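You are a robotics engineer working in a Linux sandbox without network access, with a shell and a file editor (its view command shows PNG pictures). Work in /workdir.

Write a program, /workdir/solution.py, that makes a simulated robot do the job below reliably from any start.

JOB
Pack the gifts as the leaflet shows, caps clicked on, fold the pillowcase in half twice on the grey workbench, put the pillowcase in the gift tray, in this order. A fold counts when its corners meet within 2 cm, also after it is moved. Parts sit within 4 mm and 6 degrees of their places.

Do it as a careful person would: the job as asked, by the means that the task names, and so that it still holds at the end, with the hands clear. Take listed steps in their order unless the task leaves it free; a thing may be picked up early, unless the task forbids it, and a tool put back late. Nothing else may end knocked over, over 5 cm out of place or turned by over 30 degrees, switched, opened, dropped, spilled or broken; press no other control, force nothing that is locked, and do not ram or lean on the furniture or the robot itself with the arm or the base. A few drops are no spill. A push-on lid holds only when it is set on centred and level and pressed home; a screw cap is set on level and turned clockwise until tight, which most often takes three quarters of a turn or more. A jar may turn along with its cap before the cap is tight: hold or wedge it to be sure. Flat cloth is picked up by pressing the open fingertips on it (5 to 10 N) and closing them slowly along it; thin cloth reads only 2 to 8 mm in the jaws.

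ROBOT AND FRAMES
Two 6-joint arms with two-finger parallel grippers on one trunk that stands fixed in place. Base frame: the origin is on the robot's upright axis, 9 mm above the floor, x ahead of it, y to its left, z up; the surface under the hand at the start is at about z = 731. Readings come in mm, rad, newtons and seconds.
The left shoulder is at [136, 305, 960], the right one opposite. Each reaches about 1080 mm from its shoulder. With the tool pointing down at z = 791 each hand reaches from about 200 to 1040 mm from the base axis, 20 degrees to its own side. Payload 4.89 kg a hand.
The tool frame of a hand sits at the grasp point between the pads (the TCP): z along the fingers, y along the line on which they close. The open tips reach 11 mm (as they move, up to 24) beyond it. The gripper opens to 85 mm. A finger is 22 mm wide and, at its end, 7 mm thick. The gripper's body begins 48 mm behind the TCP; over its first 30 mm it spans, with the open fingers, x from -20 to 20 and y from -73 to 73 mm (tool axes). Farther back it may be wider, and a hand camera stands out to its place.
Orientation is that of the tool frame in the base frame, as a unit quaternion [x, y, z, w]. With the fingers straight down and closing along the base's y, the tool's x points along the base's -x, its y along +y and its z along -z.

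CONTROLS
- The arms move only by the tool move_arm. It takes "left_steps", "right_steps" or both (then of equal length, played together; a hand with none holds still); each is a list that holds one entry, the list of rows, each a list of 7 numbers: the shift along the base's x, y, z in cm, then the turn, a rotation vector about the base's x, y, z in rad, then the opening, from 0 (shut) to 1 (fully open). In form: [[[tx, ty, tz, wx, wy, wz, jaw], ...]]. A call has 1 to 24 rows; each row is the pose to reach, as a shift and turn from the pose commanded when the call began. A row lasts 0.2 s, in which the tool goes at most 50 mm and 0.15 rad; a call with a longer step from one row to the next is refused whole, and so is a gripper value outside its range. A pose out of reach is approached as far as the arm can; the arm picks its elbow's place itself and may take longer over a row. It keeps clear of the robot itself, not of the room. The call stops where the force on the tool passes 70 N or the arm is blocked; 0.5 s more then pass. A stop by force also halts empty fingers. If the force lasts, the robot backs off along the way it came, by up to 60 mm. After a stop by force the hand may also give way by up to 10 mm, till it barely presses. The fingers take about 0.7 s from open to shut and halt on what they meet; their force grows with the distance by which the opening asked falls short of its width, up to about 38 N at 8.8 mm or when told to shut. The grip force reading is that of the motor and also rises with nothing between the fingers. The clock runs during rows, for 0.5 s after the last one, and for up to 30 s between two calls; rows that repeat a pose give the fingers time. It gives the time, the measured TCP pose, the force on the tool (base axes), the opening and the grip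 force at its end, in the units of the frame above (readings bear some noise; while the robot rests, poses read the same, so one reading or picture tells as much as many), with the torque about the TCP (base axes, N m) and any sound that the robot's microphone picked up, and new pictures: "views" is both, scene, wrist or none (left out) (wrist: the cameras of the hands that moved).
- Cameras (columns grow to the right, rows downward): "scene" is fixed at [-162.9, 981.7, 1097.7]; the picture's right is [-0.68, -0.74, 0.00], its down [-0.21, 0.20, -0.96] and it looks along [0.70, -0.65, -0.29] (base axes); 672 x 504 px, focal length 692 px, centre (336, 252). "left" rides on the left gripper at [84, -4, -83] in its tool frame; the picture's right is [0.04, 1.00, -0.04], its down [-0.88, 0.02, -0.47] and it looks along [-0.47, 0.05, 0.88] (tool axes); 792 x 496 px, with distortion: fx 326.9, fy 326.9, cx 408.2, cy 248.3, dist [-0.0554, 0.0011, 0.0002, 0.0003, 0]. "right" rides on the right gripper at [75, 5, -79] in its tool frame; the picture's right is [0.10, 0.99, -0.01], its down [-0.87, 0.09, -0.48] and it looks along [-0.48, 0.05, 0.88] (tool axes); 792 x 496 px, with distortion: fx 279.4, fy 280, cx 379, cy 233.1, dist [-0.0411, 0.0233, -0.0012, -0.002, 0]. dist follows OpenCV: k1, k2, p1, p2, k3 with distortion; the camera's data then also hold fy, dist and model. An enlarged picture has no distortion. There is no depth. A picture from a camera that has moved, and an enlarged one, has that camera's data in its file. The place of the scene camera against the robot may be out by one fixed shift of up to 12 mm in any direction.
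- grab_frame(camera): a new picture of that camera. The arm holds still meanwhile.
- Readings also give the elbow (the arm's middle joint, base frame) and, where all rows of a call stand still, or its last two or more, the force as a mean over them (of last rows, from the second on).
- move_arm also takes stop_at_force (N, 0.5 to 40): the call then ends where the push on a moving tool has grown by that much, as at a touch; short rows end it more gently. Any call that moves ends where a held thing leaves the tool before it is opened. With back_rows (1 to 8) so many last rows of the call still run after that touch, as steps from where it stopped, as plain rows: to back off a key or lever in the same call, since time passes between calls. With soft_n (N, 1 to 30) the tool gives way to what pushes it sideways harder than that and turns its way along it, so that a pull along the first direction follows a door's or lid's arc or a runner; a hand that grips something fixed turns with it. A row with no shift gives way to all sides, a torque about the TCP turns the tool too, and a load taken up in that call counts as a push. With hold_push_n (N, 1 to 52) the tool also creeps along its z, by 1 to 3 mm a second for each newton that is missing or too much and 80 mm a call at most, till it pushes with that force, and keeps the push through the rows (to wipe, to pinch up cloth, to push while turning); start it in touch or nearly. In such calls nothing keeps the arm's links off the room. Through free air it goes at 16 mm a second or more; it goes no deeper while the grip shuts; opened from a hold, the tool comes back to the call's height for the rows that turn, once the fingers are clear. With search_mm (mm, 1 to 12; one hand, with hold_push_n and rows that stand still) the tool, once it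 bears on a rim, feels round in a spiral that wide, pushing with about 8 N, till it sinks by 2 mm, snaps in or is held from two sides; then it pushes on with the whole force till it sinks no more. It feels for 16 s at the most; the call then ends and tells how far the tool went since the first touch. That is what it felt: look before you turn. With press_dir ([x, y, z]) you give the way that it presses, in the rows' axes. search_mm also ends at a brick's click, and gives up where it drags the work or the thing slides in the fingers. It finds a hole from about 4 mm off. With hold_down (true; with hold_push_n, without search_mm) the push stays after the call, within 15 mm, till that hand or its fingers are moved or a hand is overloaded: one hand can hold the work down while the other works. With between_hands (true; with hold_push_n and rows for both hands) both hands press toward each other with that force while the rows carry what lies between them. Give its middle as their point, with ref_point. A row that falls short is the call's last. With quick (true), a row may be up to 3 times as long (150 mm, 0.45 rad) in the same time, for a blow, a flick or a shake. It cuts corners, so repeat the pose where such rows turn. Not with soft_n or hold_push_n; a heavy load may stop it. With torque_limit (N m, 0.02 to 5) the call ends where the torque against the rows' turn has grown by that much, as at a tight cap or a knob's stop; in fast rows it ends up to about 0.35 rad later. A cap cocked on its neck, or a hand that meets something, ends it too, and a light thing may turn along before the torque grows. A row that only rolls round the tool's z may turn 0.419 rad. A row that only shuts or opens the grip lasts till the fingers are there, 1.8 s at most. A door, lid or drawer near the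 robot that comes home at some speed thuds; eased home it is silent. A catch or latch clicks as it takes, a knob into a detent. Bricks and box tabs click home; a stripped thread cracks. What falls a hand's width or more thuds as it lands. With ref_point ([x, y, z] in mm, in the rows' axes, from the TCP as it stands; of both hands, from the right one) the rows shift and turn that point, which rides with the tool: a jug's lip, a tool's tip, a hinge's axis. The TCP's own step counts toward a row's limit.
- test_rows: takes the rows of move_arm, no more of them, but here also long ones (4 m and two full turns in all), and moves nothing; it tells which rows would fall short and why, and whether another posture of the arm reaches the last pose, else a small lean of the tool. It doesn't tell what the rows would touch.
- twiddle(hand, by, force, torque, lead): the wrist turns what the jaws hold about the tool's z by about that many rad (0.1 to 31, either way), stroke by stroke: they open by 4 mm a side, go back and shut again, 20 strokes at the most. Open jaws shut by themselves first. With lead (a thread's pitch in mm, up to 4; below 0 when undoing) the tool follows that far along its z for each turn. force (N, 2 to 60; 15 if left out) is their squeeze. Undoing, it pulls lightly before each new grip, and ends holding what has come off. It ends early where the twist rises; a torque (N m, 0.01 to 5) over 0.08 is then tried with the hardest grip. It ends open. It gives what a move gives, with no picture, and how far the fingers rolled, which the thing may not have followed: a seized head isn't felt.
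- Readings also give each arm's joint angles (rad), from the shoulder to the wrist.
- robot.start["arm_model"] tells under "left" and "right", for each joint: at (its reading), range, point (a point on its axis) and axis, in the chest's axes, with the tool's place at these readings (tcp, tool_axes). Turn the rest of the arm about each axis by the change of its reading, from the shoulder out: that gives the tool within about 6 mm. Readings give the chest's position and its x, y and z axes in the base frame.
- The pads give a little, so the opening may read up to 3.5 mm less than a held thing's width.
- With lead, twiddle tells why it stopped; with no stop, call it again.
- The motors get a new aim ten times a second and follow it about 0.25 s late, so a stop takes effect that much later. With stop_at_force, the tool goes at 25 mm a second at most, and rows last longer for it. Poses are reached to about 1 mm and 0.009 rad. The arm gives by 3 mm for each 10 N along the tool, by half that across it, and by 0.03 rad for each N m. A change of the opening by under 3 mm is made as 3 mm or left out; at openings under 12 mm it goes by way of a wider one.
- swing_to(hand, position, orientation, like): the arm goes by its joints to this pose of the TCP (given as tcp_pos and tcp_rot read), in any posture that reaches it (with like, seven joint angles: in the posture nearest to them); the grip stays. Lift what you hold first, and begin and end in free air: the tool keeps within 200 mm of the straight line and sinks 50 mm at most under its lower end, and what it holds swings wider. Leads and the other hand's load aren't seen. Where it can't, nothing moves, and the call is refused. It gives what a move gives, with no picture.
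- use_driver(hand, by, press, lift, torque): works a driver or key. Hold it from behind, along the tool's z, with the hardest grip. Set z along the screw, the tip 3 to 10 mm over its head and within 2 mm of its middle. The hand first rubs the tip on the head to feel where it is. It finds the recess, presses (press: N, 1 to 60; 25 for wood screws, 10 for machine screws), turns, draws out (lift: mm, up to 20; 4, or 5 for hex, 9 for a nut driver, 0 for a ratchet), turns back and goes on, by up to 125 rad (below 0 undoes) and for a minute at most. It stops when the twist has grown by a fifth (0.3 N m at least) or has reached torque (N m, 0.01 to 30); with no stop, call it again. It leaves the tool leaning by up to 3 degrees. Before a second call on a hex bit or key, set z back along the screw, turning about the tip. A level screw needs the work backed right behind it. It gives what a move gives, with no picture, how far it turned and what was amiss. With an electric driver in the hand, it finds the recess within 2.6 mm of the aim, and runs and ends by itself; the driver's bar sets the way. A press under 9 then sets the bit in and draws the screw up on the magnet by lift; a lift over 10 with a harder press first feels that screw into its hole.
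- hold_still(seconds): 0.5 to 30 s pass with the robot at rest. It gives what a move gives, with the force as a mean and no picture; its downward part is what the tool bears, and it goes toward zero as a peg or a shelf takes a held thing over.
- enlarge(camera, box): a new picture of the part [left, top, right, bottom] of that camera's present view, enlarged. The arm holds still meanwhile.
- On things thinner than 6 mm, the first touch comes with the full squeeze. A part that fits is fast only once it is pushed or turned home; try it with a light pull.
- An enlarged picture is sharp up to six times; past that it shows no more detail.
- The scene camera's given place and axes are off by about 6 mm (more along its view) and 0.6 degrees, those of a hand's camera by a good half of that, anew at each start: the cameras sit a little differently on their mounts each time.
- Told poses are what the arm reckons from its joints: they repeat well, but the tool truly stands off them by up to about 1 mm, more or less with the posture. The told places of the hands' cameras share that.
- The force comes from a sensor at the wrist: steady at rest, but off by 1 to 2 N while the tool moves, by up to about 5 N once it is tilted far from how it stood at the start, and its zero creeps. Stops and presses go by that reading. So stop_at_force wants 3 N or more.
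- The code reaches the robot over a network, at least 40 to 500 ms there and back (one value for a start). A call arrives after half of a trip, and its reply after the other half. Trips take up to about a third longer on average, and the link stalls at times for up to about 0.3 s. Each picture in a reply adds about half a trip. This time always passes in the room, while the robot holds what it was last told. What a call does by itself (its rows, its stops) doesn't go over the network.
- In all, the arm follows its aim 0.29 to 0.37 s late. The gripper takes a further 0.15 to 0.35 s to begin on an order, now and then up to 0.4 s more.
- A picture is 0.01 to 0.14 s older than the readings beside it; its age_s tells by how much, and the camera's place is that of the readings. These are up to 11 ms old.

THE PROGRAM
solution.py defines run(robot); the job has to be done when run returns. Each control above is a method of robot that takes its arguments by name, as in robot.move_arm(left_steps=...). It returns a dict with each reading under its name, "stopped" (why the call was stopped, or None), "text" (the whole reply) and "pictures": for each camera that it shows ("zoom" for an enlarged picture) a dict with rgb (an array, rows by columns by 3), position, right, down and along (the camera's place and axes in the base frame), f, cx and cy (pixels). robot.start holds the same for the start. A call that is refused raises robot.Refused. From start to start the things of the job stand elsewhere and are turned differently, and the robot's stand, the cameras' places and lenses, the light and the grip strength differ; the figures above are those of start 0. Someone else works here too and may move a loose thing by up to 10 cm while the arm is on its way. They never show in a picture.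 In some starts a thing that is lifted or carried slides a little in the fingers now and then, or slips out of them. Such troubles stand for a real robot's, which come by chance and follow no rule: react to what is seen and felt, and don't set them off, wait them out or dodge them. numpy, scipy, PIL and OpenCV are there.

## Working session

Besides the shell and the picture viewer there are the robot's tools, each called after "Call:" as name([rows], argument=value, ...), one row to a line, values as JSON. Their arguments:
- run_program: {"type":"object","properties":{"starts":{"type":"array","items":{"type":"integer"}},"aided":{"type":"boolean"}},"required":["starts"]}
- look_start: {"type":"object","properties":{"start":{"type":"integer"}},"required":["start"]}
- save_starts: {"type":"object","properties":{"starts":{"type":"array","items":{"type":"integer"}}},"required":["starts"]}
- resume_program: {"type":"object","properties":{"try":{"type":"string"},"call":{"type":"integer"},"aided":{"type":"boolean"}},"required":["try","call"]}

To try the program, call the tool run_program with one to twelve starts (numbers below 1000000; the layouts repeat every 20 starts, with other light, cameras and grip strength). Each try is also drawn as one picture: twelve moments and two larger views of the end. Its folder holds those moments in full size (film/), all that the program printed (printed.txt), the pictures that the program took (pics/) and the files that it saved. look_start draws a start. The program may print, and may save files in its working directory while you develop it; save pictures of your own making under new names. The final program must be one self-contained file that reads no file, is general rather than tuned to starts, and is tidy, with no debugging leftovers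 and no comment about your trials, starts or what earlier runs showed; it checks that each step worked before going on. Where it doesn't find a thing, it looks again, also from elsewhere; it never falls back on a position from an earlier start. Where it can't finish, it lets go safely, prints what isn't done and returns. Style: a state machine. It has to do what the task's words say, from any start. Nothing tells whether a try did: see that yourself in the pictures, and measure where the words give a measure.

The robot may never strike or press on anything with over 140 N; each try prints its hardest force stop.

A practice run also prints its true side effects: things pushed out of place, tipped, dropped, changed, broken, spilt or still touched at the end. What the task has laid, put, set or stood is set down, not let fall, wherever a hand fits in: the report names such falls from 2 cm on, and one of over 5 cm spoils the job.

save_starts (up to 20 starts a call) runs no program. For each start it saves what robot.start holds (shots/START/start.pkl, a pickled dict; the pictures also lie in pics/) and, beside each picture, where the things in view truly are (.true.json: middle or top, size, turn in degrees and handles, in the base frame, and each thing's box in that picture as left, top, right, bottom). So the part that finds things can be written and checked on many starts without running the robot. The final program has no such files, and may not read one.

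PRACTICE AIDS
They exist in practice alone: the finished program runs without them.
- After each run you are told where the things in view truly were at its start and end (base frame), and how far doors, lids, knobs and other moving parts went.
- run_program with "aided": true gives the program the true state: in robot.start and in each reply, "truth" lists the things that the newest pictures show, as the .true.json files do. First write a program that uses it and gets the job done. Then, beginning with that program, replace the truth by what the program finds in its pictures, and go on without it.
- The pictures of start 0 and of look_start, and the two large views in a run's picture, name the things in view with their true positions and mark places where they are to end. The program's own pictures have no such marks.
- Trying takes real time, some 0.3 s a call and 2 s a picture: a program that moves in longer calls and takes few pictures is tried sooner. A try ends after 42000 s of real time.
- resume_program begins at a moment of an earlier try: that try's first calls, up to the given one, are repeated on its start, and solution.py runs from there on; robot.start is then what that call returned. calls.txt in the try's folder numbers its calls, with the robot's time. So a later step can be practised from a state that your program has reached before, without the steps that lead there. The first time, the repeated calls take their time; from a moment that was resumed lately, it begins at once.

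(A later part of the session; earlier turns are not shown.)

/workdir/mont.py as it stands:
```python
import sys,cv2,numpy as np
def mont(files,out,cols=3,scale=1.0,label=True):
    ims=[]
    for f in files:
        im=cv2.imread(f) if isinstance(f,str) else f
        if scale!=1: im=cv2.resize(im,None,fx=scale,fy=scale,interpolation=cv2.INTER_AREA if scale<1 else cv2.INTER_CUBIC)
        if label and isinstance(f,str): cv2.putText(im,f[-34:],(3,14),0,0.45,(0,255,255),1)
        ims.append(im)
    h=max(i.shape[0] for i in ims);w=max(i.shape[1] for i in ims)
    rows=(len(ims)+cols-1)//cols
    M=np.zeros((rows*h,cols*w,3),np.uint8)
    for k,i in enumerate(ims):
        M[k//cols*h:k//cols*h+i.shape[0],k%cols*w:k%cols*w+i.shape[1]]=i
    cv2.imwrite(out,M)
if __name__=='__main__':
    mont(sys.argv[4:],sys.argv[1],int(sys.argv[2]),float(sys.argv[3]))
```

```bash
cd /workdir && cat src/e_cloth.py dev/h_base.py dev/h_lab.py
```

```text
# ---------------------------------------------------------------- cloth handling

Line = namedtuple("Line", "point angle")       # where a pinch lies, and the direction in which its jaws close
Drape = namedtuple("Drape", "hang touch run hang_tilt tilt")


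class Pinch:
    """One or two hands side by side on a pleat; `places` gives each hand's offset along the pleat and its camera's side."""

    def __init__(self, places, splay=0.0):
        self.places, self.splay = places, splay
        self.hands = list(places)

    def poses(self, point, angle, jaw=0.0, tilt=0.0):
        """The hands' poses with the shut fingertips on the line; `tilt` leans the wrists along `angle`."""
        along = heading(angle + np.pi / 2)
        poses = {}
        for hand, (offset, camera_side) in self.places.items():
            rot = Rotation.from_rotvec(along * tilt) * pointing_down(angle - camera_side * np.pi / 2, self.splay)
            poses[hand] = Step(point + along * offset - rot.apply(UP * TIP), rot, jaw)
        return poses

    def paths(self, frames):
        poses = [self.poses(*frame) for frame in frames]
        return {hand: [pose[hand] for pose in poses] for hand in self.hands}


def hang_frames(start, end, drape):
    """Lifts a pleat till the cloth hangs free and takes it to where the laying begins."""
    top = start.point + UP * drape.hang
    begin = end.point - heading(end.angle) * drape.run + UP * drape.hang
    turn = wrap(end.angle - start.angle)
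    return [(top + (begin - top) * s, start.angle + turn * s, 0.0, drape.hang_tilt * s) for s in np.linspace(0, 1, 5)]


def lay_frames(end, drape, count=16):
    """Lowers hanging cloth on a slant, so that it trails flat behind the pleat."""
    begin = end.point - heading(end.angle) * drape.run + UP * drape.touch
    low = end.point + UP * 13
    return [(begin + (low - begin) * s, end.angle, 0.0, drape.hang_tilt + (drape.tilt - drape.hang_tilt) * s)
            for s in np.linspace(0, 1, count + 1)]


def leave_frames(end, drape, jaw, back, height):
    """Opens the jaws and draws them off the pleat."""
    loose = end.point + UP * 18
    away = heading(end.angle) * back + UP * 10
    frames = [(loose + away * s, end.angle, jaw, drape.tilt) for s in (0, 0, 0, 1 / 3, 2 / 3, 1)]
    return frames + [(loose + away + UP * 40, end.angle, jaw, drape.tilt), (end.point + UP * height, end.angle, jaw, 0.0)]


EDGE_INSET = 21.0               # from a side edge to the pinches of the first fold
OPEN_INSET, CREASE_INSET = 35.0, 32.0       # the same for the second fold
SPINE_GRIP = 80.0               # from the open edge to where one hand takes the twice folded cloth
LOOK_HEIGHT = 170.0
FoldPlan = namedtuple("FoldPlan", "pinch start end drape")


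def plan_frames(plan):
    return (hang_frames(plan.start, plan.end, plan.drape)[::2] + lay_frames(plan.end, plan.drape, 2)[1:]
            + leave_frames(plan.end, plan.drape, 30, 25, LOOK_HEIGHT)[-2:])


def plan_margin(rig, plan, floor):
    """The least margin along a plan; it gives up early once that is under `floor`."""
    least = np.inf
    for frame in reversed(plan_frames(plan)):
        least = min(least, rig.margin(plan.pinch.poses(*frame)))
        if least < floor:
            break
    return least


def second_fold_plan(middle, angle, depth):
    """Halves a strip whose open edge has this middle and direction; the crease lies `depth` to the left."""
    pinch = Pinch({"right": (-OPEN_INSET, 1), "left": (CREASE_INSET - depth, -1)})
    return FoldPlan(pinch, Line(middle, angle), Line(middle + heading(angle) * 60, angle), Drape(150, 150, 210, 0.5, 0.5))


def spine_pinch():
    return Pinch({"right": (-SPINE_GRIP, 1)})


def first_fold_plan(rig, centre, angle, length, width):
    """Chooses how far to turn and shift the cloth while it hangs, so that both arms can work on both folds."""
    ahead, left = heading(angle), heading(angle + np.pi / 2)
    depth, span = length / 2, width / 2 - EDGE_INSET
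    pinch = Pinch({"left": (-span, -1), "right": (span, 1)})
    best, best_score = None, -np.inf
    for run, hang_tilt, back, turn in itertools.product((1.25, 1.1), (0.5, 0.65, 0.8), (20, 0, 35),
                                                        np.radians([66, 58, 74, 50])):
        end_angle = angle + np.pi - turn
        crease, side = heading(end_angle), heading(end_angle + np.pi / 2)
        middle = centre - ahead * back - left * 25
        overhang = back + abs(crease @ ahead) * depth / 2 + abs(side @ ahead) * width / 2 - length / 2 - 5
        cost = max(overhang, 0) + (hang_tilt - 0.5) * 20 + (1.25 - run) * 40
        plan = FoldPlan(pinch, Line(centre, angle + np.pi), Line(middle + crease * depth / 2, end_angle),
                        Drape(depth + 4, depth + 4, depth * run, hang_tilt, 0.5))
        margin = 30.0
        for stage in (plan, second_fold_plan(middle - crease * depth / 2, end_angle + np.pi / 2, depth)):
            if margin - cost > best_score:
                margin = min(margin, plan_margin(rig, stage, best_score + cost))
        if margin - cost > best_score:
            best, best_score, best_margin = plan, margin - cost, margin
    return best, best_margin


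def gather(rig, pinch, line, opening, push, rows, drag=0.0):
    """Presses the open fingertips on the cloth and closes them along it, the hands moving on by `drag`."""
    start = pinch.poses(line.point + UP * (tip_reach(opening) - TIP + 12), line.angle, opening)
    rig.play({hand: [step] for hand, step in start.items()}, stride=25)
    shares = np.arange(1, rows + 1) / rows
    rig.play({hand: [step] * 5 + [Step(step.pos + heading(line.angle) * drag * s, step.rot, opening * (1 - s)) for s in shares]
              for hand, step in start.items()}, hold_push_n=push)
    rig.shift(pinch.hands, UP * (4 + 0.4 * push))


def drape_cloth(rig, plan):
    """Lifts the pinched cloth, lays it down where the plan ends and lets go."""
    rig.play(plan.pinch.paths(hang_frames(plan.start, plan.end, plan.drape)), stride=25)
    if min(rig.opening(hand) for hand in plan.pinch.hands) < 1:
        raise Slipped("the pillowcase is not in the fingers")
    rig.play(plan.pinch.paths(lay_frames(plan.end, plan.drape)), stride=25)
    rig.play(plan.pinch.paths(leave_frames(plan.end, plan.drape, 28, 25, LOOK_HEIGHT)))


def spread(rig, pinch, line, opening, push, drag=0.0):
    """Presses a pinched pleat down and flattens it by opening the fingertips on the cloth."""
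    hand, = pinch.hands
    rig.play({hand: [rig.aim[hand]] * 6}, hold_push_n=push)
    start = rig.aim[hand]
    rig.play({hand: [Step(start.pos + UP * (tip_reach(opening * s) - TIP) + heading(line.angle) * drag * s, start.rot, opening * s)
                     for s in np.linspace(0.2, 1, 12)]})
    rig.shift(pinch.hands, UP * 40)


# ---- dev harness
import time
np.set_printoptions(precision=1, suppress=True, linewidth=170)
def log(*a):
    open('log.txt','a').write(' '.join(str(x) for x in a)+'\n')
class Watchdog(BaseException): pass
LIMIT=1500
class Spy:
    """wraps the robot: logs every call and keeps the truth"""
    def __init__(s,robot):
        s._r=robot; s.start=robot.start; s.Refused=robot.Refused; s.truth={}; s.n=0; s.t0=time.time(); s._take(robot.start); s.sc=robot.start['pictures'].get('scene')
    def _take(s,r):
        for t in r.get('truth') or []: s.truth[t['name']+('_top' if 'top' in t else '')]=t
    def __getattr__(s,name):
        f=getattr(s._r,name)
        def call(**kw):
            if time.time()-s.t0>LIMIT or s.n>1500: log('CL WATCHDOG'); raise Watchdog()
            r=f(**kw); s.n+=1; s.last=r; s._take(r)
            hs=[h for h in HANDS if h+'_steps' in kw or kw.get('hand')==h] or (HANDS if name=='hold_still' else [])
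            if 'left_tcp_pos' in r:
                opt={k:v for k,v in kw.items() if not k.endswith('_steps')}
                extra={k:v for k,v in r.items() if not k.startswith(('left_tcp','right_tcp','left_con','right_con','left_wr','right_wr','left_op','right_op','left_gr','right_gr','left_jo','right_jo','left_el','right_el','left_mean','right_mean','left joints','right joints','chest','stopped')) and k not in('text','pictures','truth','time_s','stopped','arm_model')}
                log(f"  [{s.n}] t={r['time_s']} real={time.time()-s.t0:.0f}",opt or '',*[f"{h[0]}:{r[h+'_tcp_pos']} F{r[h+'_contact_force']} T{r[h+'_wrist_torque']} o{r[h+'_opening']} g{r[h+'_gripper_force']}" for h in hs],(r['stopped'] or '')[11:90],extra or '')
            return r
        return call
    def scene_zoom(s,p,half):
        if s.sc is None: s.sc=s.grab_frame(camera='scene')['pictures']['scene']
        c=s.sc; d=np.array(p)-c['position']; z=d@c['along']
        u=c['cx']+c['f']*(d@c['right'])/z; v=c['cy']+c['f']*(d@c['down'])/z; k=half*c['f']/z
        return s.enlarge(camera='scene',box=[int(b) for b in (max(0,u-k),max(0,v-k*.75),min(671,u+k),min(503,v+k*.75))])
    def corners(s): return np.array(s.truth['pillowcase']['own_corners'])
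    def rep(s,tag,o,angle,at=None,half=160,cam=None):
        if cam: s.grab_frame(camera=cam)
        else: s.scene_zoom(o if at is None else at,half)
        t=heading(angle); C=s.corners(); v=np.cross(UP,t); T=s.truth['pillowcase']
        D=np.linalg.norm(C[:,None]-C[None],axis=2)
        log('CL',tag,' '.join('(%d %d %d)'%(round((c-o)@t),round((c-o)@v),round(c[2]-o[2])) for c in C),'top',round(T['top_z']-o[2]),'open',T['lies_open'],'d03 %d d12 %d max %d'%(D[0,3],D[1,2],D.max()))

import pickle,traceback,os
def ticket():
    for k in range(99):
        try: os.mkdir('/tmp/ticket/%d'%k); return k
        except FileExistsError: pass
class Lab(Packing):
    def __init__(s,robot):
        s.spy=Spy(robot); super().__init__(s.spy); s.D=[]; s.tag='survey'; view=s.eyes.view
        def keep(hand,p):
            m=s.rig.measured(hand); q=dict(p); q['jpg']=cv2.imencode('.jpg',q.pop('rgb'),[1,97,cv2.IMWRITE_JPEG_SAMPLING_FACTOR,cv2.IMWRITE_JPEG_SAMPLING_FACTOR_444])[1]
            s.D.append(dict(tag=s.tag,n=s.spy.n,hand=hand,pic=q,tcp=m.pos,rot=m.rot.as_quat(),jaw=m.jaw,truth=dict(s.spy.truth),zoom=p.get('dist') is None,tray=s.tray and tuple(s.tray),t=getattr(s,'t',None)))
            return view(hand,p)
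        s.eyes.view=keep
    def spot_parts(s,*a): pass
    def save(s): pickle.dump(dict(D=s.D,truth=s.spy.truth,cams={h:(c.mount,c.cast) for h,c in s.eyes.cameras.items()}),open('pack.pkl','wb'))
    def shot(s,tag,hands=HANDS):
        s.tag=tag; return [s.eyes.look(h) for h in hands]
    def uv(s):
        C=s.spy.corners(); return (C-C[3])@np.array([-heading(s.t),heading(s.t+np.pi/2),UP]).T
    def gap(s):
        C=s.spy.corners(); return np.linalg.norm(C[:,None]-C[None],axis=2).max()
    def rep(s,tag):
        T=s.spy.truth['pillowcase']; Q=s.uv()
        log('CL',tag,' '.join('%d,%d'%(round(q[0]),round(q[1])) for q in Q[:3]),'z%d'%round(np.ptp(Q[:,2])),'h%d'%round(T['top_z']-s.zt),'a%d'%round(100*T['lies_open']),'G%d'%round(s.gap()))
    def fold1(s,pics=True):
        spy,rig=s.spy,s.rig
        s.zt=zt=spy.truth['grey workbench_top']['top'][2]; C=spy.corners(); c=at_height(C.mean(0),zt); s.a=bearing(C[2]+C[3]-C[0]-C[1])
        plan,m=first_fold_plan(rig,c,s.a,403,302)
        rig.travel({h:Step(np.array([380.0,540.0 if h=='left' else -540.0,zt+300]),pointing_down(0),85) for h in HANDS},zt+250)
        if pics: rig.travel(plan.pinch.poses(c+UP*220,plan.start.angle,85),zt+250); s.shot('flat')
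        rig.travel(plan.pinch.poses(c+UP*100,plan.start.angle,48),zt+100)
        if pics: s.shot('flatlow')
        sure_gather(s,plan.pinch,plan.start,48,8,1); drape_cloth(rig,plan); s.shot('strip0',['right'])
    def strip_line(s,off):
        C=s.spy.corners(); A,B=(C[0]+C[3])/2,(C[1]+C[2])/2
        if A[0]>B[0]: A,B=B,A
        s.t=bearing(A-B); return at_height((A+B)/2,s.zt)+heading(s.t)*off,s.t
    def fold2(s,off,F=14,n=4,a0=23,b0=152,w=75,pics=True,end=None):
        rig,zt=s.rig,s.zt; mid,t=s.strip_line(off)
        plan=second_fold_plan(mid,t,206.5); P=Pinch({'right':(-a0,1),'left':(-b0,-1)}); plan=plan._replace(pinch=P,end=end or plan.end)
        if pics: rig.travel(P.poses(mid+UP*170,t,85),zt+100); s.shot('strip')
        rig.travel(P.poses(mid+UP*100,t,w),zt+100)
        gather(rig,P,plan.start,w,F,n)
        rig.play(P.paths([(mid+UP*55,t)]),stride=15); s.shot('pleat',HANDS if pics else ['right'])
        C=s.spy.corners()-mid; v=heading(t+np.pi/2); L=(C[0]+C[3]-C[1]-C[2])@v/2; D=C.sum(0)@heading(t)/2
        log('CL pleat L%.0f D%.0f j%.0f/%.0f g%.0f/%.0f'%(L,D,*[rig.opening(h) for h in P.hands],*[rig.reading[h+'_gripper_force'] for h in P.hands])); s.t=plan.end.angle
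        rig.play(P.paths(hang_frames(plan.start,plan.end,plan.drape)),stride=25)
        rig.play(P.paths(lay_frames(plan.end,plan.drape)),stride=25)
        rig.play(P.paths(leave_frames(plan.end,plan.drape,28,25,LOOK_HEIGHT)))
        s.shot('folded0',['right'])
        pass
    def see(s,tag,yaw=None,pitch=.35,dist=230):
        c=s.spy.corners().mean(0); s.tag=tag
        s.rig.travel({'right':viewpoint(c,s.t+np.pi/2 if yaw is None else yaw,pitch,dist)},s.zt+60)
        s.eyes.closeup('right',c,45); tag in('out','diag') or s.rep(tag)
    def touch(s,p,yaw,by,F,back=0):
        rig=s.rig; st=Step(p+UP*(TIP+8),pointing_down(yaw),0.)
        rig.travel({'right':st},p[2]+TIP+50); n=max(2,int(np.linalg.norm(by)/4))
        rig.play({'right':[st]*4+[st._replace(pos=st.pos+by*k/n) for k in range(1,n+1)]},hold_push_n=F)
        rig.shift(['right'],UP*40,stride=15)
    def correct(s,prim,level,yaw):
        Q=s.uv()[:,:2]; C=s.spy.corners(); ax=np.array([-heading(s.t),heading(s.t+np.pi/2)]); o=at_height(C[3],level)
        k=int(np.ptp(Q[:,1])>np.ptp(Q[:,0])); half=(7,11)[k]; i=Q[:,k].argmax()
        if prim=='fence':
            p=np.zeros(2); p[k]=Q[i,k]+half+5; p[1-k]=Q[i,1-k]-(8,4)[k]
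            s.touch(o+p@ax,yaw,-ax[k]*(5+np.ptp(Q[:,k])),4)
        else:
            p=np.zeros(2); p[k]=max(Q[i,k]-8,Q[i,k]-np.ptp(Q[:,k])/2)+half; p[1-k]=Q[i,1-k]-(6,3)[k]
            s.touch(o+p@ax,yaw,(Q[Q[:,k].argmin()]-Q[i])@ax*.8,4)
        return prim+'uv'[k]
def true_tray(s):
    tr=s.spy.truth['gift tray_top']; ta=np.radians(tr['yaw']); ta=s.a+wrap(4*(ta-s.a))/4; sc=tr['size'][1]/247
    return Tray(at_height(tr['top'],s.zt)+heading(ta)*39*sc,ta,sc)
def true_edge(s,y=0):
    b=s.spy.truth['grey workbench_top']; N=np.radians(b['yaw'])-np.pi/2; e=np.array(b['top'])+heading(N)*b['size'][1]/2; l=heading(N-np.pi/2)
    return Line(e+l*(y-e[1])/l[1],N)
def peek(s,tag):
    s.shot(tag,['right']); s.rep(tag)
def outline(s,line):
    H=np.array(s.spy.truth['pillowcase']['corners'])-line.point; H=H@np.array([heading(line.angle),heading(line.angle+np.pi/2),UP]).T
    return '['+' '.join('%d,%d,%d'%tuple(h) for h in H[np.argsort(-H[:,0])[:3]])+']'
def sure_gather(s,P,line,w,F,n):
    for k in range(3):
        gather(s.rig,P,line,w,F,n)
        if min(s.rig.opening(h) for h in P.hands)>1: return
        log('CL miss'); s.rig.shift(P.hands,UP*5,w); s.rig.shift(P.hands,UP*40); line=line._replace(point=line.point+heading(line.angle)*1.5)
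```

```bash
cd /workdir && cat dev/h_k5.py && cat cl.sh && ./cl.sh 038 && ls runs/038_start0/pics
```

```text
def tolerant(rig,P,frames,**kw):
    try: rig.play(P.paths(frames),**kw)
    except Slipped: log('CL sl'); rig.play(P.paths(frames[-1:]*2))
def regrip(s,P,e,style,tilt=.55,w=50):
    rig,zt,N=s.rig,s.zt,e.angle; out=heading(N)
    c=out*np.cos(tilt)-UP*np.sin(tilt); k=-out*np.sin(tilt)-UP*np.cos(tilt)
    o=e.point; p=o+out*(-8 if style=='scoop' else style)+UP*(7+10*P.splay)
    def fr(q,j,tl=tilt,sd=1): return (q+sd*c*j/2+k*(TIP-tip_reach(j)),N,j,tl)
    rig.travel(P.poses(*fr(p+UP*100,w+20,.3)),zt+130)
    rig.play(P.paths([fr(p+UP*60,w+20,.4),fr(p+UP*28,w+20,.5)]),stride=20)
    if style=='scoop':
        q=o+out*5+UP*5
        rig.play(P.paths([fr(q+out*25-UP*20,80,sd=-1),fr(q-UP*15,80,sd=-1),fr(q,70,sd=-1)]),stride=6,stop_at_force=8)
        tolerant(rig,P,[fr(q,j,sd=-1) for j in np.linspace(70,8,11)[1:]]+[(fr(q,8,sd=-1)[0],N,0,tilt)]*3)
    else:
        rig.play(P.paths([fr(p,w)]),stride=5,stop_at_force=10)
        tolerant(rig,P,[fr(p,j) for j in np.linspace(w,13,9)[1:]]+[(fr(p,10)[0]+UP*3,N,0,tilt)]+[(fr(p,8)[0]+UP*6,N,0,tilt)]*3)
    s.spy.scene_zoom(p-heading(N+np.pi/2)*95,140); log('CL j%.0f/%.0f'%tuple(rig.opening(h) for h in P.hands))
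    return p
def carry(s,P,p,N,E,tilt=.5,H=185,run=95):
    rig=s.rig; out=heading(N); o=heading(E.angle)
    beg=E.point-o*run+UP*H; top=p+UP*H-out*90; tn=wrap(E.angle-N)
    rig.play(P.paths([(p+UP*45-out*20,N,0,tilt),(p+UP*100-out*50,N,0,tilt)]+[(top+(beg-top)*k,N+tn*k,0,tilt) for k in np.linspace(0,1,5)]),stride=25); s.t+=tn
    low=E.point+UP*15
    fr=[(beg-UP*50+(low-beg+UP*50)*k,E.angle,0,tilt) for k in np.linspace(0,1,16)]
    log('CL m%d'%min(rig.margin(P.poses(*f)) for f in fr))
    rig.play(P.paths(fr[:12])); rig.play(P.paths(fr[12:]),stride=6,stop_at_force=10); s.shot('down'); s.rep('down')
    rig.play(P.paths(leave_frames(E,Drape(0,0,0,tilt,tilt),28,15,200)))
    s.shot('tray'); s.rep('tray'); s.spy.scene_zoom(E.point-heading(N+np.pi/2)*95,170)
def run(robot):
    s=Lab(robot); rig=s.rig; i=ticket()
    e0=[0,10][i%2]; style=[-8,-2,'scoop'][i//2%3]; lt=[.5,.35][i//6]
    log('CL',e0,style,lt)
    try:
        c0=s.spy.corners().mean(0); s.fold1(False); e=true_edge(s,0); l=heading(e.angle-np.pi/2)
        P=Pinch({'right':(-30,1),'left':(-155,-1)},.3); d0=(c0-e.point)@l
        m,d=max((min(30,rig.margin(P.poses(e.point+l*(d0+d-97)+heading(e.angle)*20,e.angle,50,.55)))-abs(d)/50,d) for d in range(-80,81,20)); e=e._replace(point=e.point+l*(d0+d-97))
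        s.fold2(-2,pics=False,end=e._replace(point=e.point+heading(e.angle)*e0)); s.rep('m%d f2'%m)
        p=regrip(s,P,e,style); tr=true_tray(s)
        carry(s,P,p,e.angle,Line(tr.point(-70,0,TRAY_FLOOR)-heading(tr.angle+np.pi/2)*min(93,107*tr.scale-16),tr.angle+np.pi),lt); log('CL s%.2f'%tr.scale)
    except Exception as e: log('CL EXC',repr(e)[:150],traceback.extract_tb(e.__traceback__)[1].lineno)
    finally: s.save()
#!/bin/bash
cd /workdir; for d in runs/$1_start*; do echo "${d##*start}: $(grep -h '^CL' $d/log.txt | sed 's/^CL //' | tr '\n' '|')"; done
0: 10 -2 0.35|pleat L5 D12 j4/3 g38/38|m29 f2 16,0 14,-6 7,7 z5 h25 a25 G16|j12/4|m104|down 13,4 13,-3 -4,13 z5 h53 a17 G24|tray 13,4 13,-3 -4,13 z4 h44 a21 G24|s1.00|
1: 0 -8 0.5|pleat L-3 D8 j4/4 g41/8|m29 f2 14,-2 7,1 -2,6 z5 h37 a26 G18|j6/3|m68|down 16,-5 -5,1 -8,-2 z4 h49 a20 G24|tray 14,-4 -8,1 -10,-2 z4 h37 a24 G24|s0.94|
10: 0 -2 0.5|pleat L-3 D9 j4/3 g19/33|m30 f2 13,-2 8,1 2,4 z7 h34 a26 G14|j10/4|m4|down 17,-13 -12,-5 -14,-3 z24 h46 a23 G33|tray 18,-12 -12,-5 -14,-3 z22 h43 a24 G33|s0.98|
11: 0 -8 0.35|pleat L-4 D12 j4/3 g43/16|m30 f2 13,0 3,7 -1,13 z7 h36 a27 G20|j4/4|m104|down 16,-4 7,7 -9,9 z23 h54 a21 G30|tray 16,-4 6,5 -11,9 z21 h53 a24 G31|s0.95|
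13: 10 -2 0.5|pleat L-5 D7 j5/3 g4/20|m29 f2 12,-2 6,7 -2,10 z7 h28 a26 G19|j4/5|m104|down 24,-7 -14,-27 -15,-14 z10 h43 a24 G44|tray 24,-7 -14,-27 -15,-14 z10 h33 a25 G44|s1.07|
14: 10 -8 0.5|pleat L5 D12 j5/3 g21/21|m30 f2 16,0 8,-8 0,2 z6 h26 a26 G17|j6/5|m104|down 14,1 -5,-5 -13,5 z6 h52 a19 G27|tray 14,1 -5,-5 -13,5 z6 h39 a23 G27|s0.98|
15: 10 scoop 0.5|pleat L-3 D7 j4/4 g40/9|m29 f2 11,-3 6,0 0,7 z7 h34 a27 G15|j8/4|m30|down 18,-5 2,-21 -19,-2 z20 h63 a21 G42|tray 17,-4 -1,-23 -22,-4 z16 h66 a24 G41|s0.93|
17: 0 scoop 0.5|pleat L-3 D4 j4/3 g8/26|m29 f2 11,-1 6,2 -1,8 z6 h36 a26 G16|j8/10|m104|down 15,-6 9,9 -9,14 z24 h53 a22 G39|tray 15,-5 11,11 -8,15 z22 h43 a26 G36|s1.03|
3: 10 scoop 0.35|pleat L5 D15 j5/4 g25/8|m19 f2 12,2 6,-1 -1,7 z5 h26 a25 G14|j6/10|m54|down 11,4 1,3 3,4 z5 h53 a18 G12|tray 10,4 0,3 0,5 z5 h43 a21 G11|s1.06|
4: 10 -8 0.35|miss|pleat L-5 D7 j4/4 g40/8|m29 f2 11,-3 4,1 -2,10 z6 h31 a27 G18|j6/4|m76|down 13,-6 2,-13 -3,-5 z6 h56 a19 G16|tray 12,-5 1,-13 -3,-5 z6 h48 a22 G15|s0.94|
5: 0 -2 0.35|pleat L-2 D7 j5/3 g34/11|m30 f2 11,-1 6,-5 2,1 z5 h26 a25 G11|j4/3|m59|down 12,-3 8,-2 -11,-8 z8 h46 a21 G24|tray 12,-3 8,-2 -11,-8 z8 h30 a24 G24|s1.09|
8: 0 scoop 0.35|pleat L-5 D6 j4/4 g42/11|m23 f2 14,-1 9,3 1,10 z6 h38 a27 G17|j7/4|m104|down 14,-2 5,-1 -17,1 z7 h58 a19 G31|tray 13,-2 5,-2 -18,0 z7 h28 a24 G31|s1.00|
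000_left.json
000_left.png
000_right.json
000_right.png
000_scene.json
000_scene.png
013_right.json
013_right.png
021_right.json
021_right.png
027_right.json
027_right.png
033_zoom.json
033_zoom.png
040_left.json
040_left.png
041_right.json
041_right.png
043_left.json
043_left.png
044_right.json
044_right.png
045_zoom.json
045_zoom.png
```

```bash
cd /workdir && python3 mont.py v/a.jpg 4 0.6 $(for s in 0 1 10 11 13 14 15 17 3 4 5 8; do ls runs/038_start$s/pics/*zoom.png | head -1; done) && python3 mont.py v/b.jpg 4 0.6 $(for s in 0 1 10 11 13 14 15 17 3 4 5 8; do ls runs/038_start$s/pics/*zoom.png | tail -1; done) && python3 mont.py v/c.jpg 4 0.6 $(for s in 0 1 10 11 13 14 15 17 3 4 5 8; do ls runs/038_start$s/pics/*right.png | tail -1; done)
```

```text
(no output)
```

View /workdir/v/a.jpg

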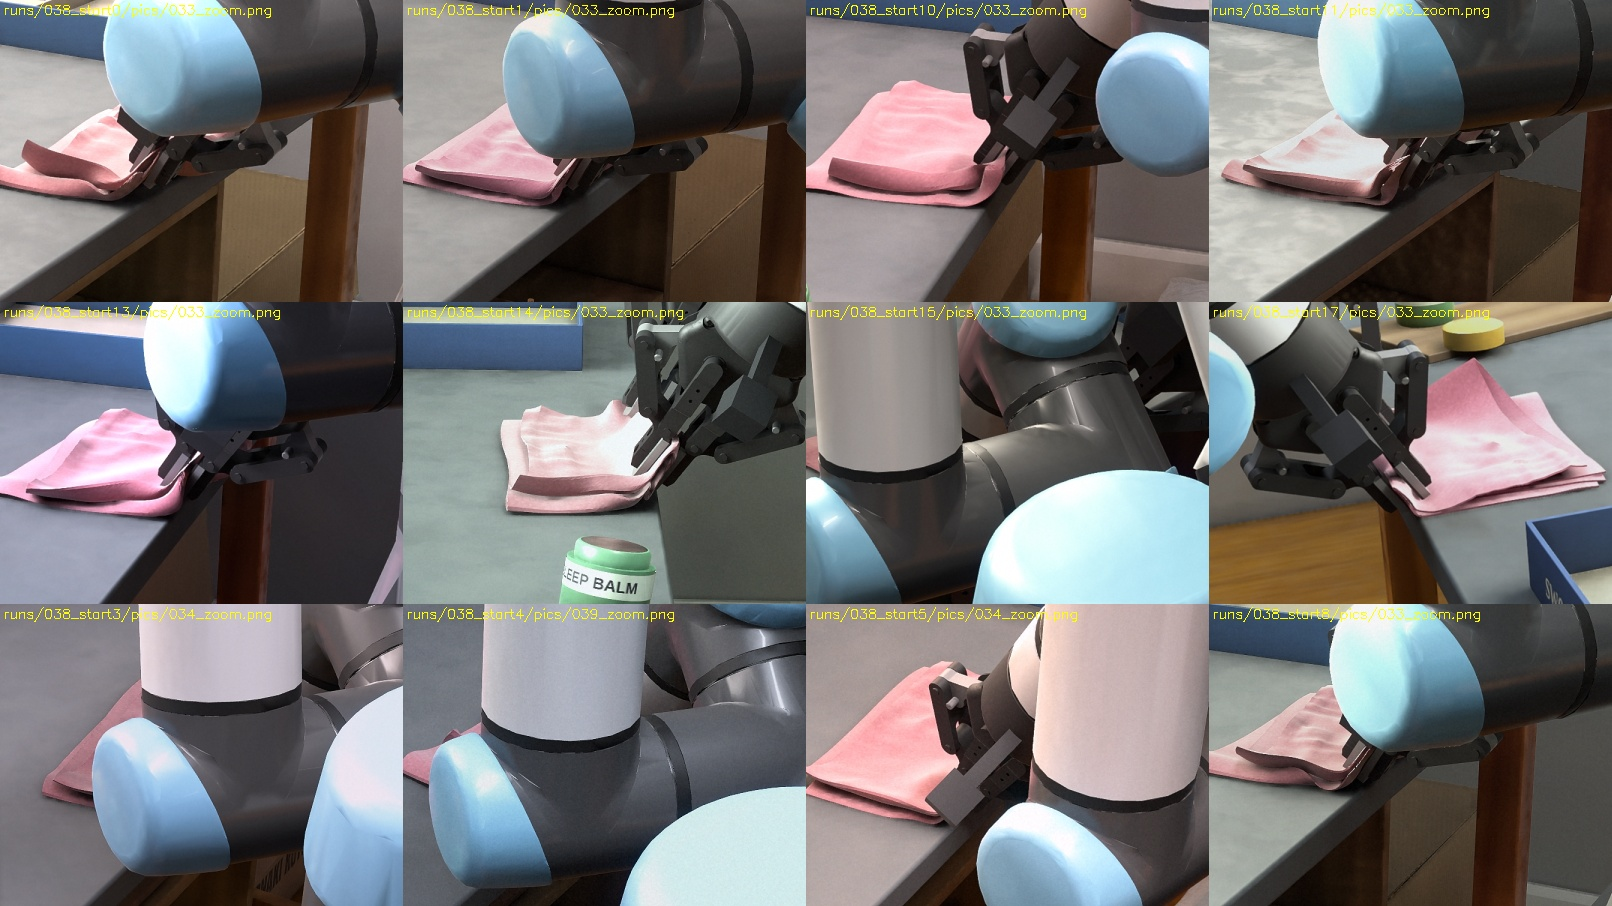

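View /workdir/v/b.jpg

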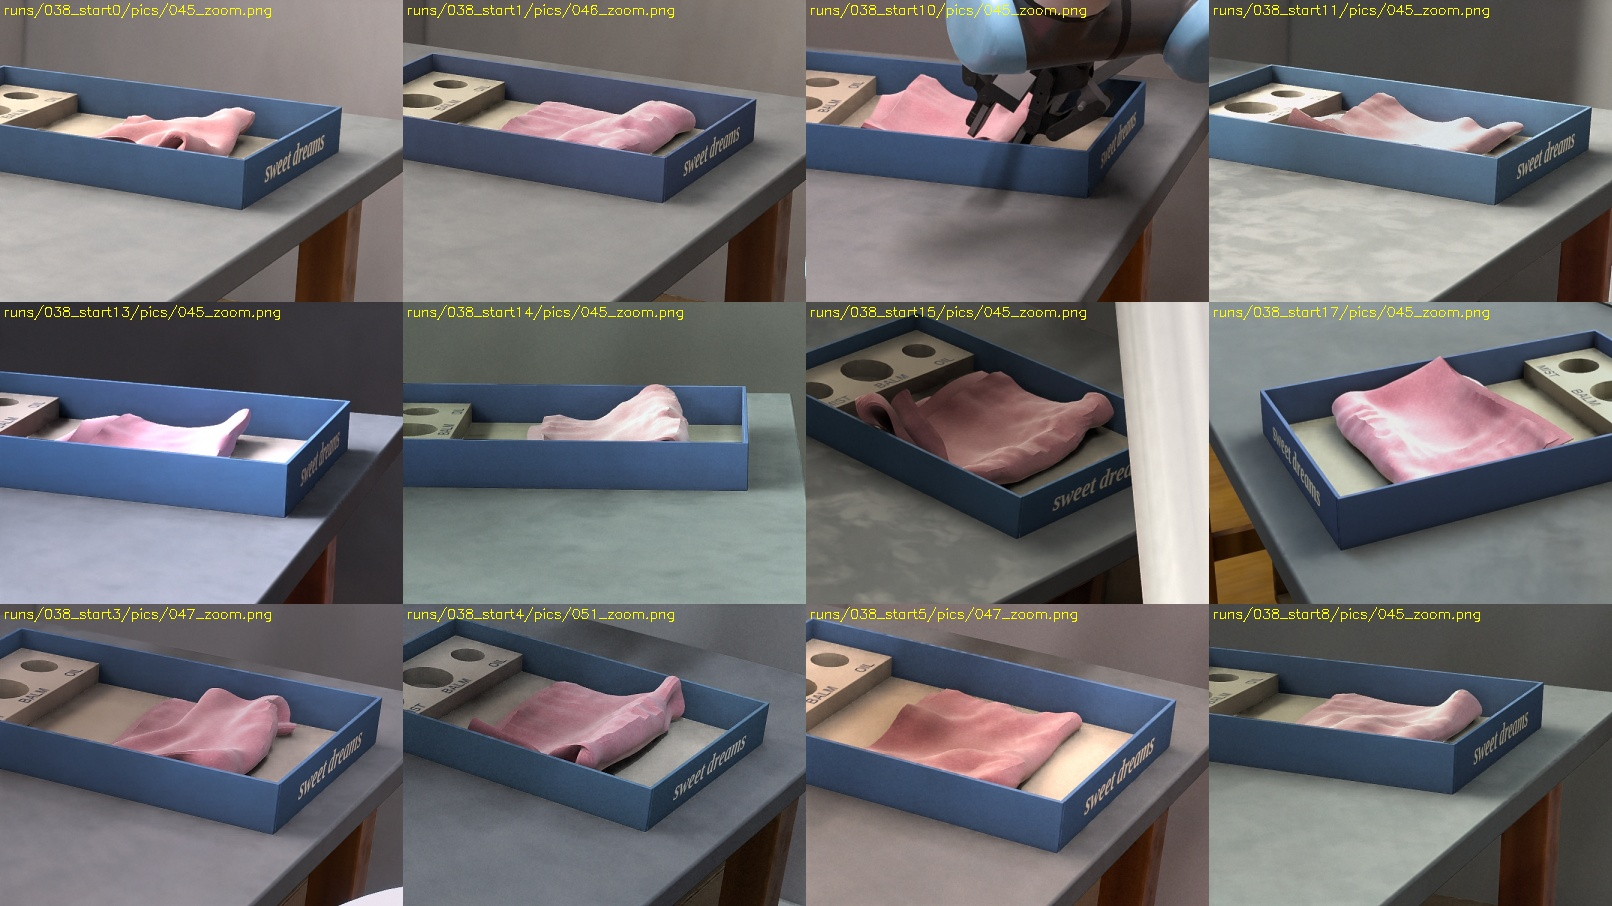

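View /workdir/v/c.jpg

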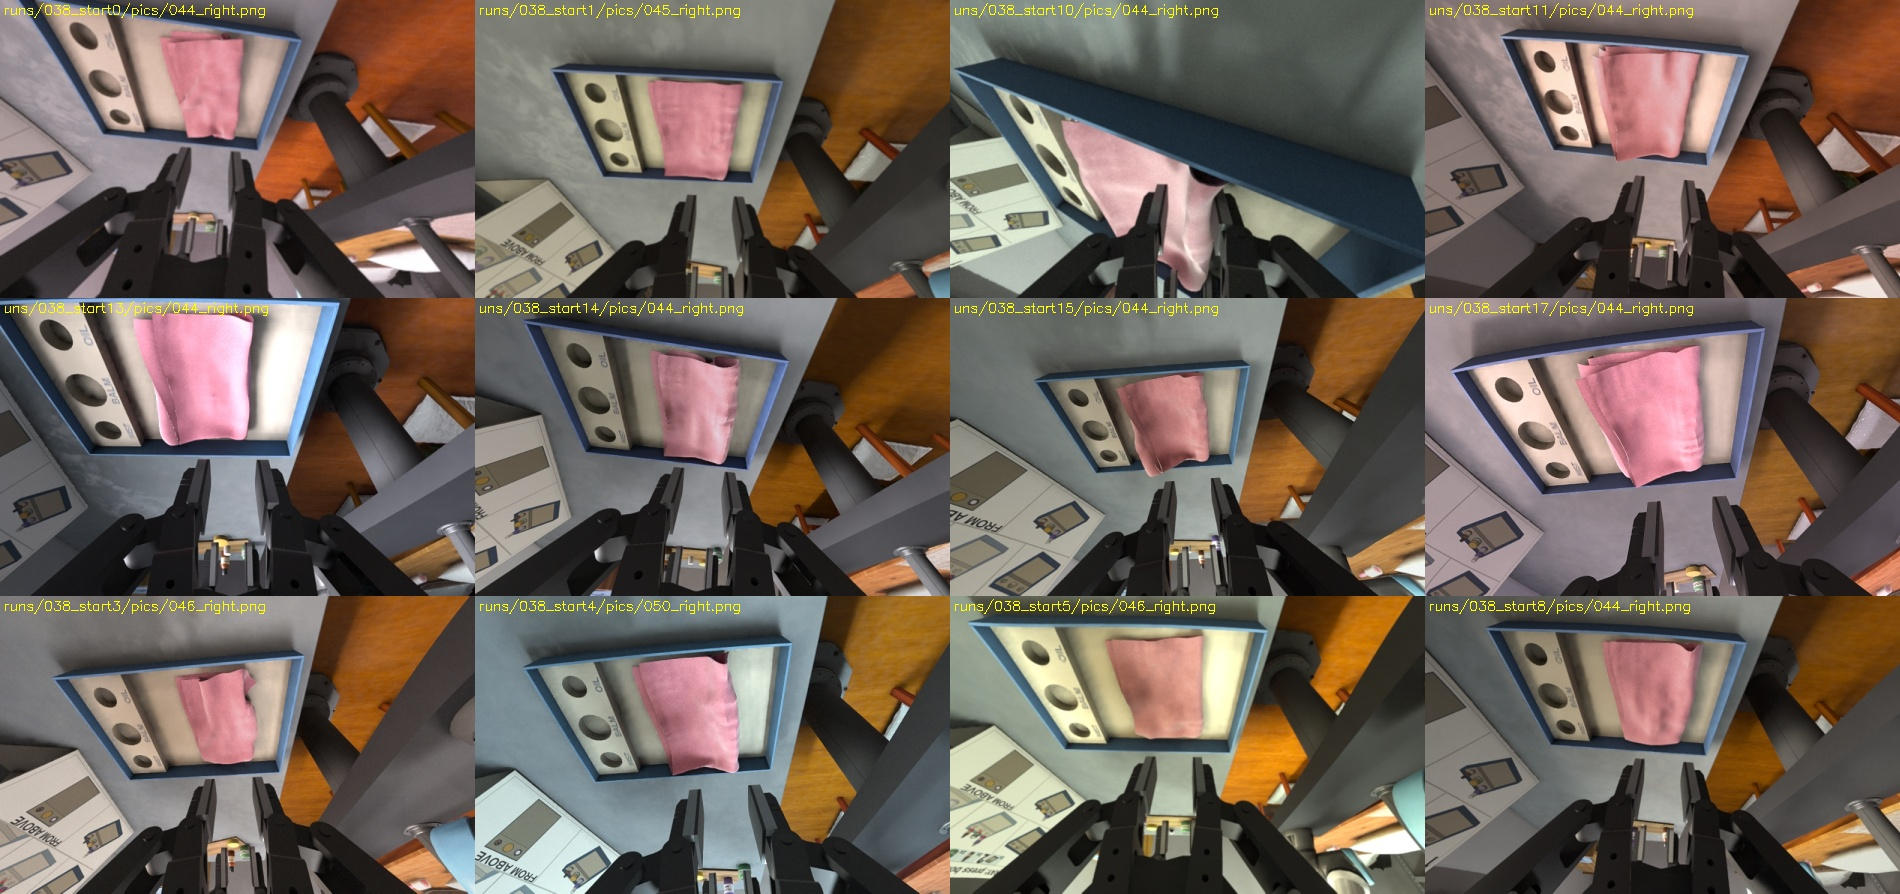

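```bash
cd /workdir && sed -n 1,14p dev/reach2.py | cut -c1-260 && cat src/d_grip.py
```

```text
import pickle,json,glob,sys
src=''.join(open(f).read() for f in sorted(glob.glob('/workdir/src/[a-z]_*.py'))); exec(src)
np.set_printoptions(precision=0,suppress=True,linewidth=200)
class R: pass
def load(k):
    r=R(); r.start=pickle.load(open(f'/workdir/shots/{k}/start.pkl','rb')); T={}
    for f in glob.glob(f'/workdir/shots/{k}/pics/*.true.json'):
        d=json.load(open(f)); d=d if isinstance(d,list) else d.get('things') or list(d.values())[0]
        for t in d: T[t['name']+('_top' if 'top' in t else '')]=t
    return Rig(r),T
LAY={0:(688,191,14),1:(638,-65,0),2:(519,-63,-7),3:(558,-12,0),4:(576,43,1),5:(643,-9,-8),6:(600,-94,-11),7:(695,-99,-9),8:(612,130,3),9:(689,-140,-14),10:(609,-26,-8),11:(686,133,13),12:(602,-167,-14),13:(614,148,14),14:(692,160,14),15:(627,47,-6),16:(607,-11
r=R(); r.start=pickle.load(open('/workdir/shots/0/start.pkl','rb')); rig=Rig(r)
if __name__=='__main__':
  for splay in (0,.25,.45):


# ---------------------------------------------------------------- planning grips

# The fingers lie at `slant` to the part's axis, and their tips pass its point at `height` by `reach`.
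Grip = namedtuple("Grip", "slant height reach")
Hold = namedtuple("Hold", "score pose")
Transfer = namedtuple("Transfer", "score hand take put target")
CRUISE = 175.0                  # at this height an empty hand passes over all the gifts
ROOMY = 14.0                    # more clearance than this is no better


def hand_boxes(opening):
    """Boxes (low corner, high corner) round one half of the hand and its camera, in the tool frame."""
    inner, tip = opening / 2, tip_reach(opening)
    return np.array([((-11, inner, tip - 38), (11, inner + 8, tip)),
                     ((-15, inner, tip - 60), (15, inner + 24, tip - 32)),
                     ((-20, -10, -78), (20, max(inner + 31, 64), -48)),
                     ((-42, -10, -290), (42, 45, -72)),
                     ((30, -10, -125), (112, 35, -56))])


class Surroundings:
    """What a hand has to keep clear of, as a cloud of points."""

    def __init__(self, bench, tray, parts):
        self.level = tray.centre[2]
        insert = [tray.point(along, left, INSERT_TOP - 6) for along in range(90, 165, 12) for left in range(-108, 109, 12)]
        leaflet = [tray.point(TRAY_LENGTH / 2 + 45 + up / 3, left, up) for up in range(0, 300, 30) for left in range(-250, 640, 30)]
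        self.low = np.concatenate([tray.rim(36)[0], insert, bench.board[::3] - UP * 6, *(part.surface() for part in parts)])
        self.points = np.r_[self.low, leaflet]

    def clearance(self, pose):
        points = self.points[np.linalg.norm(self.points - pose.pos, axis=1) < 330]
        local = pose.rot.inv().apply(np.r_[points, [pose.pos - UP * 330]] - pose.pos)
        local[:, 1] = abs(local[:, 1])
        boxes = hand_boxes(pose.jaw)
        out = np.maximum(boxes[:, :1] - local, local - boxes[:, 1:])
        gap = np.min(np.linalg.norm(np.maximum(out, 0), axis=-1) + np.minimum(out.max(-1), 0))
        x, y, z = pose.rot.inv().apply(-UP)
        lowest = pose.pos[2] - (boxes * (x, abs(y), z)).max(1).sum(1).max()
        return min(gap, lowest - self.level + 8)

    def wrist_clearance(self, posture):
        starts, ends, radii = (column[2:5] for column in posture.links)
        points = self.points[::3]
        lowest = np.min(np.minimum(starts[:, 2], ends[:, 2]) - radii)
        return min(capsule_gap((starts, ends, radii), (points, points, 0.0)), lowest - self.level)

    def highest_between(self, start, end, width=110.0):
        """The height of the tallest thing near the way from one place to another."""
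        way, offsets = (end - start)[:2], (self.low - start)[:, :2]
        share = np.clip(offsets @ way / max(way @ way, 1.0), 0, 1)
        near = np.linalg.norm(offsets - share[:, None] * way, axis=1) < width
        return self.low[near, 2].max(initial=self.level + BOARD)


def grip_poses(part, grip, jaw):
    """The poses from which a hand can hold a part with this grip."""
    across = unit(np.cross(part.axis, UP)) if np.sin(part.tilt) > 0.01 else heading(0)
    for spin in np.linspace(0, 2 * np.pi, 24 if abs(part.axis[2]) > 0.7 else 2, endpoint=False):
        y = Rotation.from_rotvec(part.axis * spin).apply(across)
        z = Rotation.from_rotvec(y * grip.slant).apply(-part.axis)
        if z[2] < -0.4:
            yield Step(part.at(grip.height) + z * (grip.reach - tip_reach(2 * part.radius)),
                       Rotation.from_matrix(np.c_[np.cross(y, z), y, z]), jaw)


def way_back(pose, part, gap):
    """The shift along the fingers that takes their tips to a gap above a part."""
    down = pose.rot.apply(UP)
    return down * ((part.highest + gap + 11 * np.hypot(*down[:2]) - pose.pos[2]) / down[2] - TIP)


def grip_from_above(part, sunk=0.0):
    """A grip along the axis, as deep as the palm allows; the tips stay clear of a hole that is `sunk` deep."""
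    return Grip(0.0, max(part.height - 62, sunk + 4), 0.0)


def grip_aslant(part, slant):
    """A grip whose tips stay off the bench, or off cloth on it, both with the part lying and with it on end."""
    height, cos, sin = 0.42 * part.height, abs(np.cos(slant)), abs(np.sin(slant))
    lying, on_end = (part.radius - 4.5 - 11 * cos) / sin, (height - 2.5 - 11 * sin) / cos if cos > 0.1 else np.inf
    return Grip(slant, height, min(12.0, lying, on_end))


class Planner:
    """Chooses hands, grips and places for the gifts and caps."""

    def __init__(self, rig, bench, tray, parts):
        self.rig, self.bench = rig, bench
        self.around = Surroundings(bench, tray, parts)

    def rest(self, hand):
        """Where an idle hand waits."""
        return Step(np.array([380.0, 540.0 if hand == "left" else -540.0, self.around.level + 300]), pointing_down(0), FULL_OPEN)

    def reach(self, hand, pose):
        """The margin that the arm has at a pose, with the other hand at rest."""
        margin = self.rig.margin({**{idle: self.rest(idle) for idle in HANDS}, hand: pose}, gap=60)
        return margin if margin < 0 else min(margin, self.around.wrist_clearance(self.rig.arms[hand].posture(*pose[:2])) - 10)

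    def hold(self, hand, part, grip, gapes=(22, 12), near=None):
        """The roomiest way for a hand to take or leave a part, of equals the least turned from `near`; bad ones score below 0."""
        best = Hold(-np.inf, None)
        for gape in gapes:
            for pose in grip_poses(part, grip, 2 * part.radius + gape):
                cost = (pose.rot * (near or self.rig.aim[hand]).rot.inv()).magnitude() / 2 + (gapes[0] - gape) / 5
                raised = pose._replace(pos=at_height(pose.pos, self.around.level + CRUISE + 30))
                if ROOMY - cost > best.score and self.rig.spare_reach(hand, raised) > 0:
                    score = min(self.around.clearance(pose), ROOMY) - cost
                    if score > best.score and (reach := min(self.reach(hand, pose), self.reach(hand, raised))) > 0:
                        best = max(best, Hold(min(score, reach / 2), pose), key=lambda hold: hold.score)
        return best

    def transfer(self, part, grips, targets, gapes=(22, 12)):
        """The best way to bring a part to one of the targets, each of which comes with a score of its own."""
        best = Transfer(-np.inf, None, None, None, None)
        for hand, grip in itertools.product(HANDS, grips):
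            take = self.hold(hand, part, grip)
            for merit, target in targets:
                if min(take.score, merit) > best.score + 1:
                    put = self.hold(hand, target, grip, gapes, take.pose)
                    if min(take.score, merit, put.score) > best.score + 1:
                        best = Transfer(min(take.score, merit, put.score), hand, take.pose, put.pose, target)
        return best

    def bare_spots(self, room, count):
        """Bare places of the bench, some way apart; the roomier and the nearer to both arms, the earlier."""
        points = self.bench.chart.points()[::2, ::2].reshape(-1, 3)
        bare = self.bench.bare_round(points)
        points, bare = points[bare > room], bare[bare > room]
        points[:, 2] = self.around.level
        bare = np.minimum(bare, cKDTree(self.around.points[:, :2]).query(points[:, :2])[0])
        far = np.array([np.linalg.norm((points - arm.base)[:, :2], axis=1) for arm in self.rig.arms.values()])
        inside = np.array([self.bench.inside(point) for point in points])
        merit = np.minimum(bare - room, 20) - np.maximum(far - 780, 0).sum(0) / 5 + np.minimum(inside, 200) / 3
        spots = []
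        usable = (bare > room) & (inside > 90)
        for point in points[usable][np.argsort(-merit[usable])]:
            if all(level_distance(point, spot) > 70 for spot in spots):
                spots.append(point)
            if len(spots) == count:
                break
        return spots

    def seating(self, part, seat):
        """Straight from where the part stands to its seat."""
        sunk = (INSERT_TOP - TRAY_FLOOR) * part.scale if part.kind in GIFTS else 0.0
        return self.transfer(part, [grip_from_above(part, sunk)], [(ROOMY, seat)], (8,))

    def raising(self, part, targets):
        """Takes a lying part aslant and stands it up."""
        return self.transfer(part, [grip_aslant(part, slant) for slant in np.radians([45, -45, 35, -35, 55, -55])], targets)

    def next_move(self, part, seat):
        """The transfer that brings a part to its seat, or else a stage nearer to it."""
        if part.tilt < 0.1 and (direct := self.seating(part, seat)).score > 4:
            return direct
        stands = [part.resting(spot) for spot in self.bare_spots(part.radius + 8, 8)]
        stands = [(max(self.seating(stand, seat).score, 3), stand) for stand in stands]
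        if part.standing:
            return self.transfer(part, [grip_from_above(part)], [(score, stand) for score, stand in stands if score > 4])
        if (raising := self.raising(part, stands)).score > 2:
            return raising
        beds = [part.resting(spot, heading(angle)) for spot in self.bare_spots(part.height / 2 + 12, 6)
                for angle in np.arange(8) * np.pi / 4]
        slants = np.radians([90, -90] if part.tilt < 0.75 * np.pi else [135, -135, 145, -145])
        return self.transfer(part, [grip_aslant(part, slant) for slant in slants],
                             [(self.raising(bed, stands).score, bed) for bed in beds])

    def putting_away(self, hand, held):
        """Stands a part that a hand already holds (given in its tool frame) on a bare place."""
        grip = Grip(np.arctan2(held.axis[0], -held.axis[2]), -held.at(0) @ held.axis, tip_reach(2 * held.radius))
        stands = [held.resting(spot) for spot in self.bare_spots(held.radius + 8, 8)]
        holds = [(self.hold(hand, stand, grip), stand) for stand in stands]
        if not any(hold.pose for hold, _ in holds):
            raise Trouble(f"there is no room to set the {held.kind.name} down")
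        hold, stand = max(holds, key=lambda pair: pair[0].score)
        return Transfer(hold.score, hand, None, hold.pose, stand)

    def lookouts(self, hand, point, turns, distance=300.0):
        """Poses from which a hand sees a point from these sides, counted from the way its arm reaches out."""
        for turn in turns:
            yaw = bearing(point - self.rig.arms[hand].base) + turn
            poses = (viewpoint(point, yaw - turn * less, pitch, distance) for less, pitch in ((0, 0.3), (0.3, 0.3), (0.5, 0.5), (0.7, 0.7)))
            yield from itertools.islice((pose for pose in poses if self.reach(hand, pose) > 10 and self.around.clearance(pose) > 25), 1)
```

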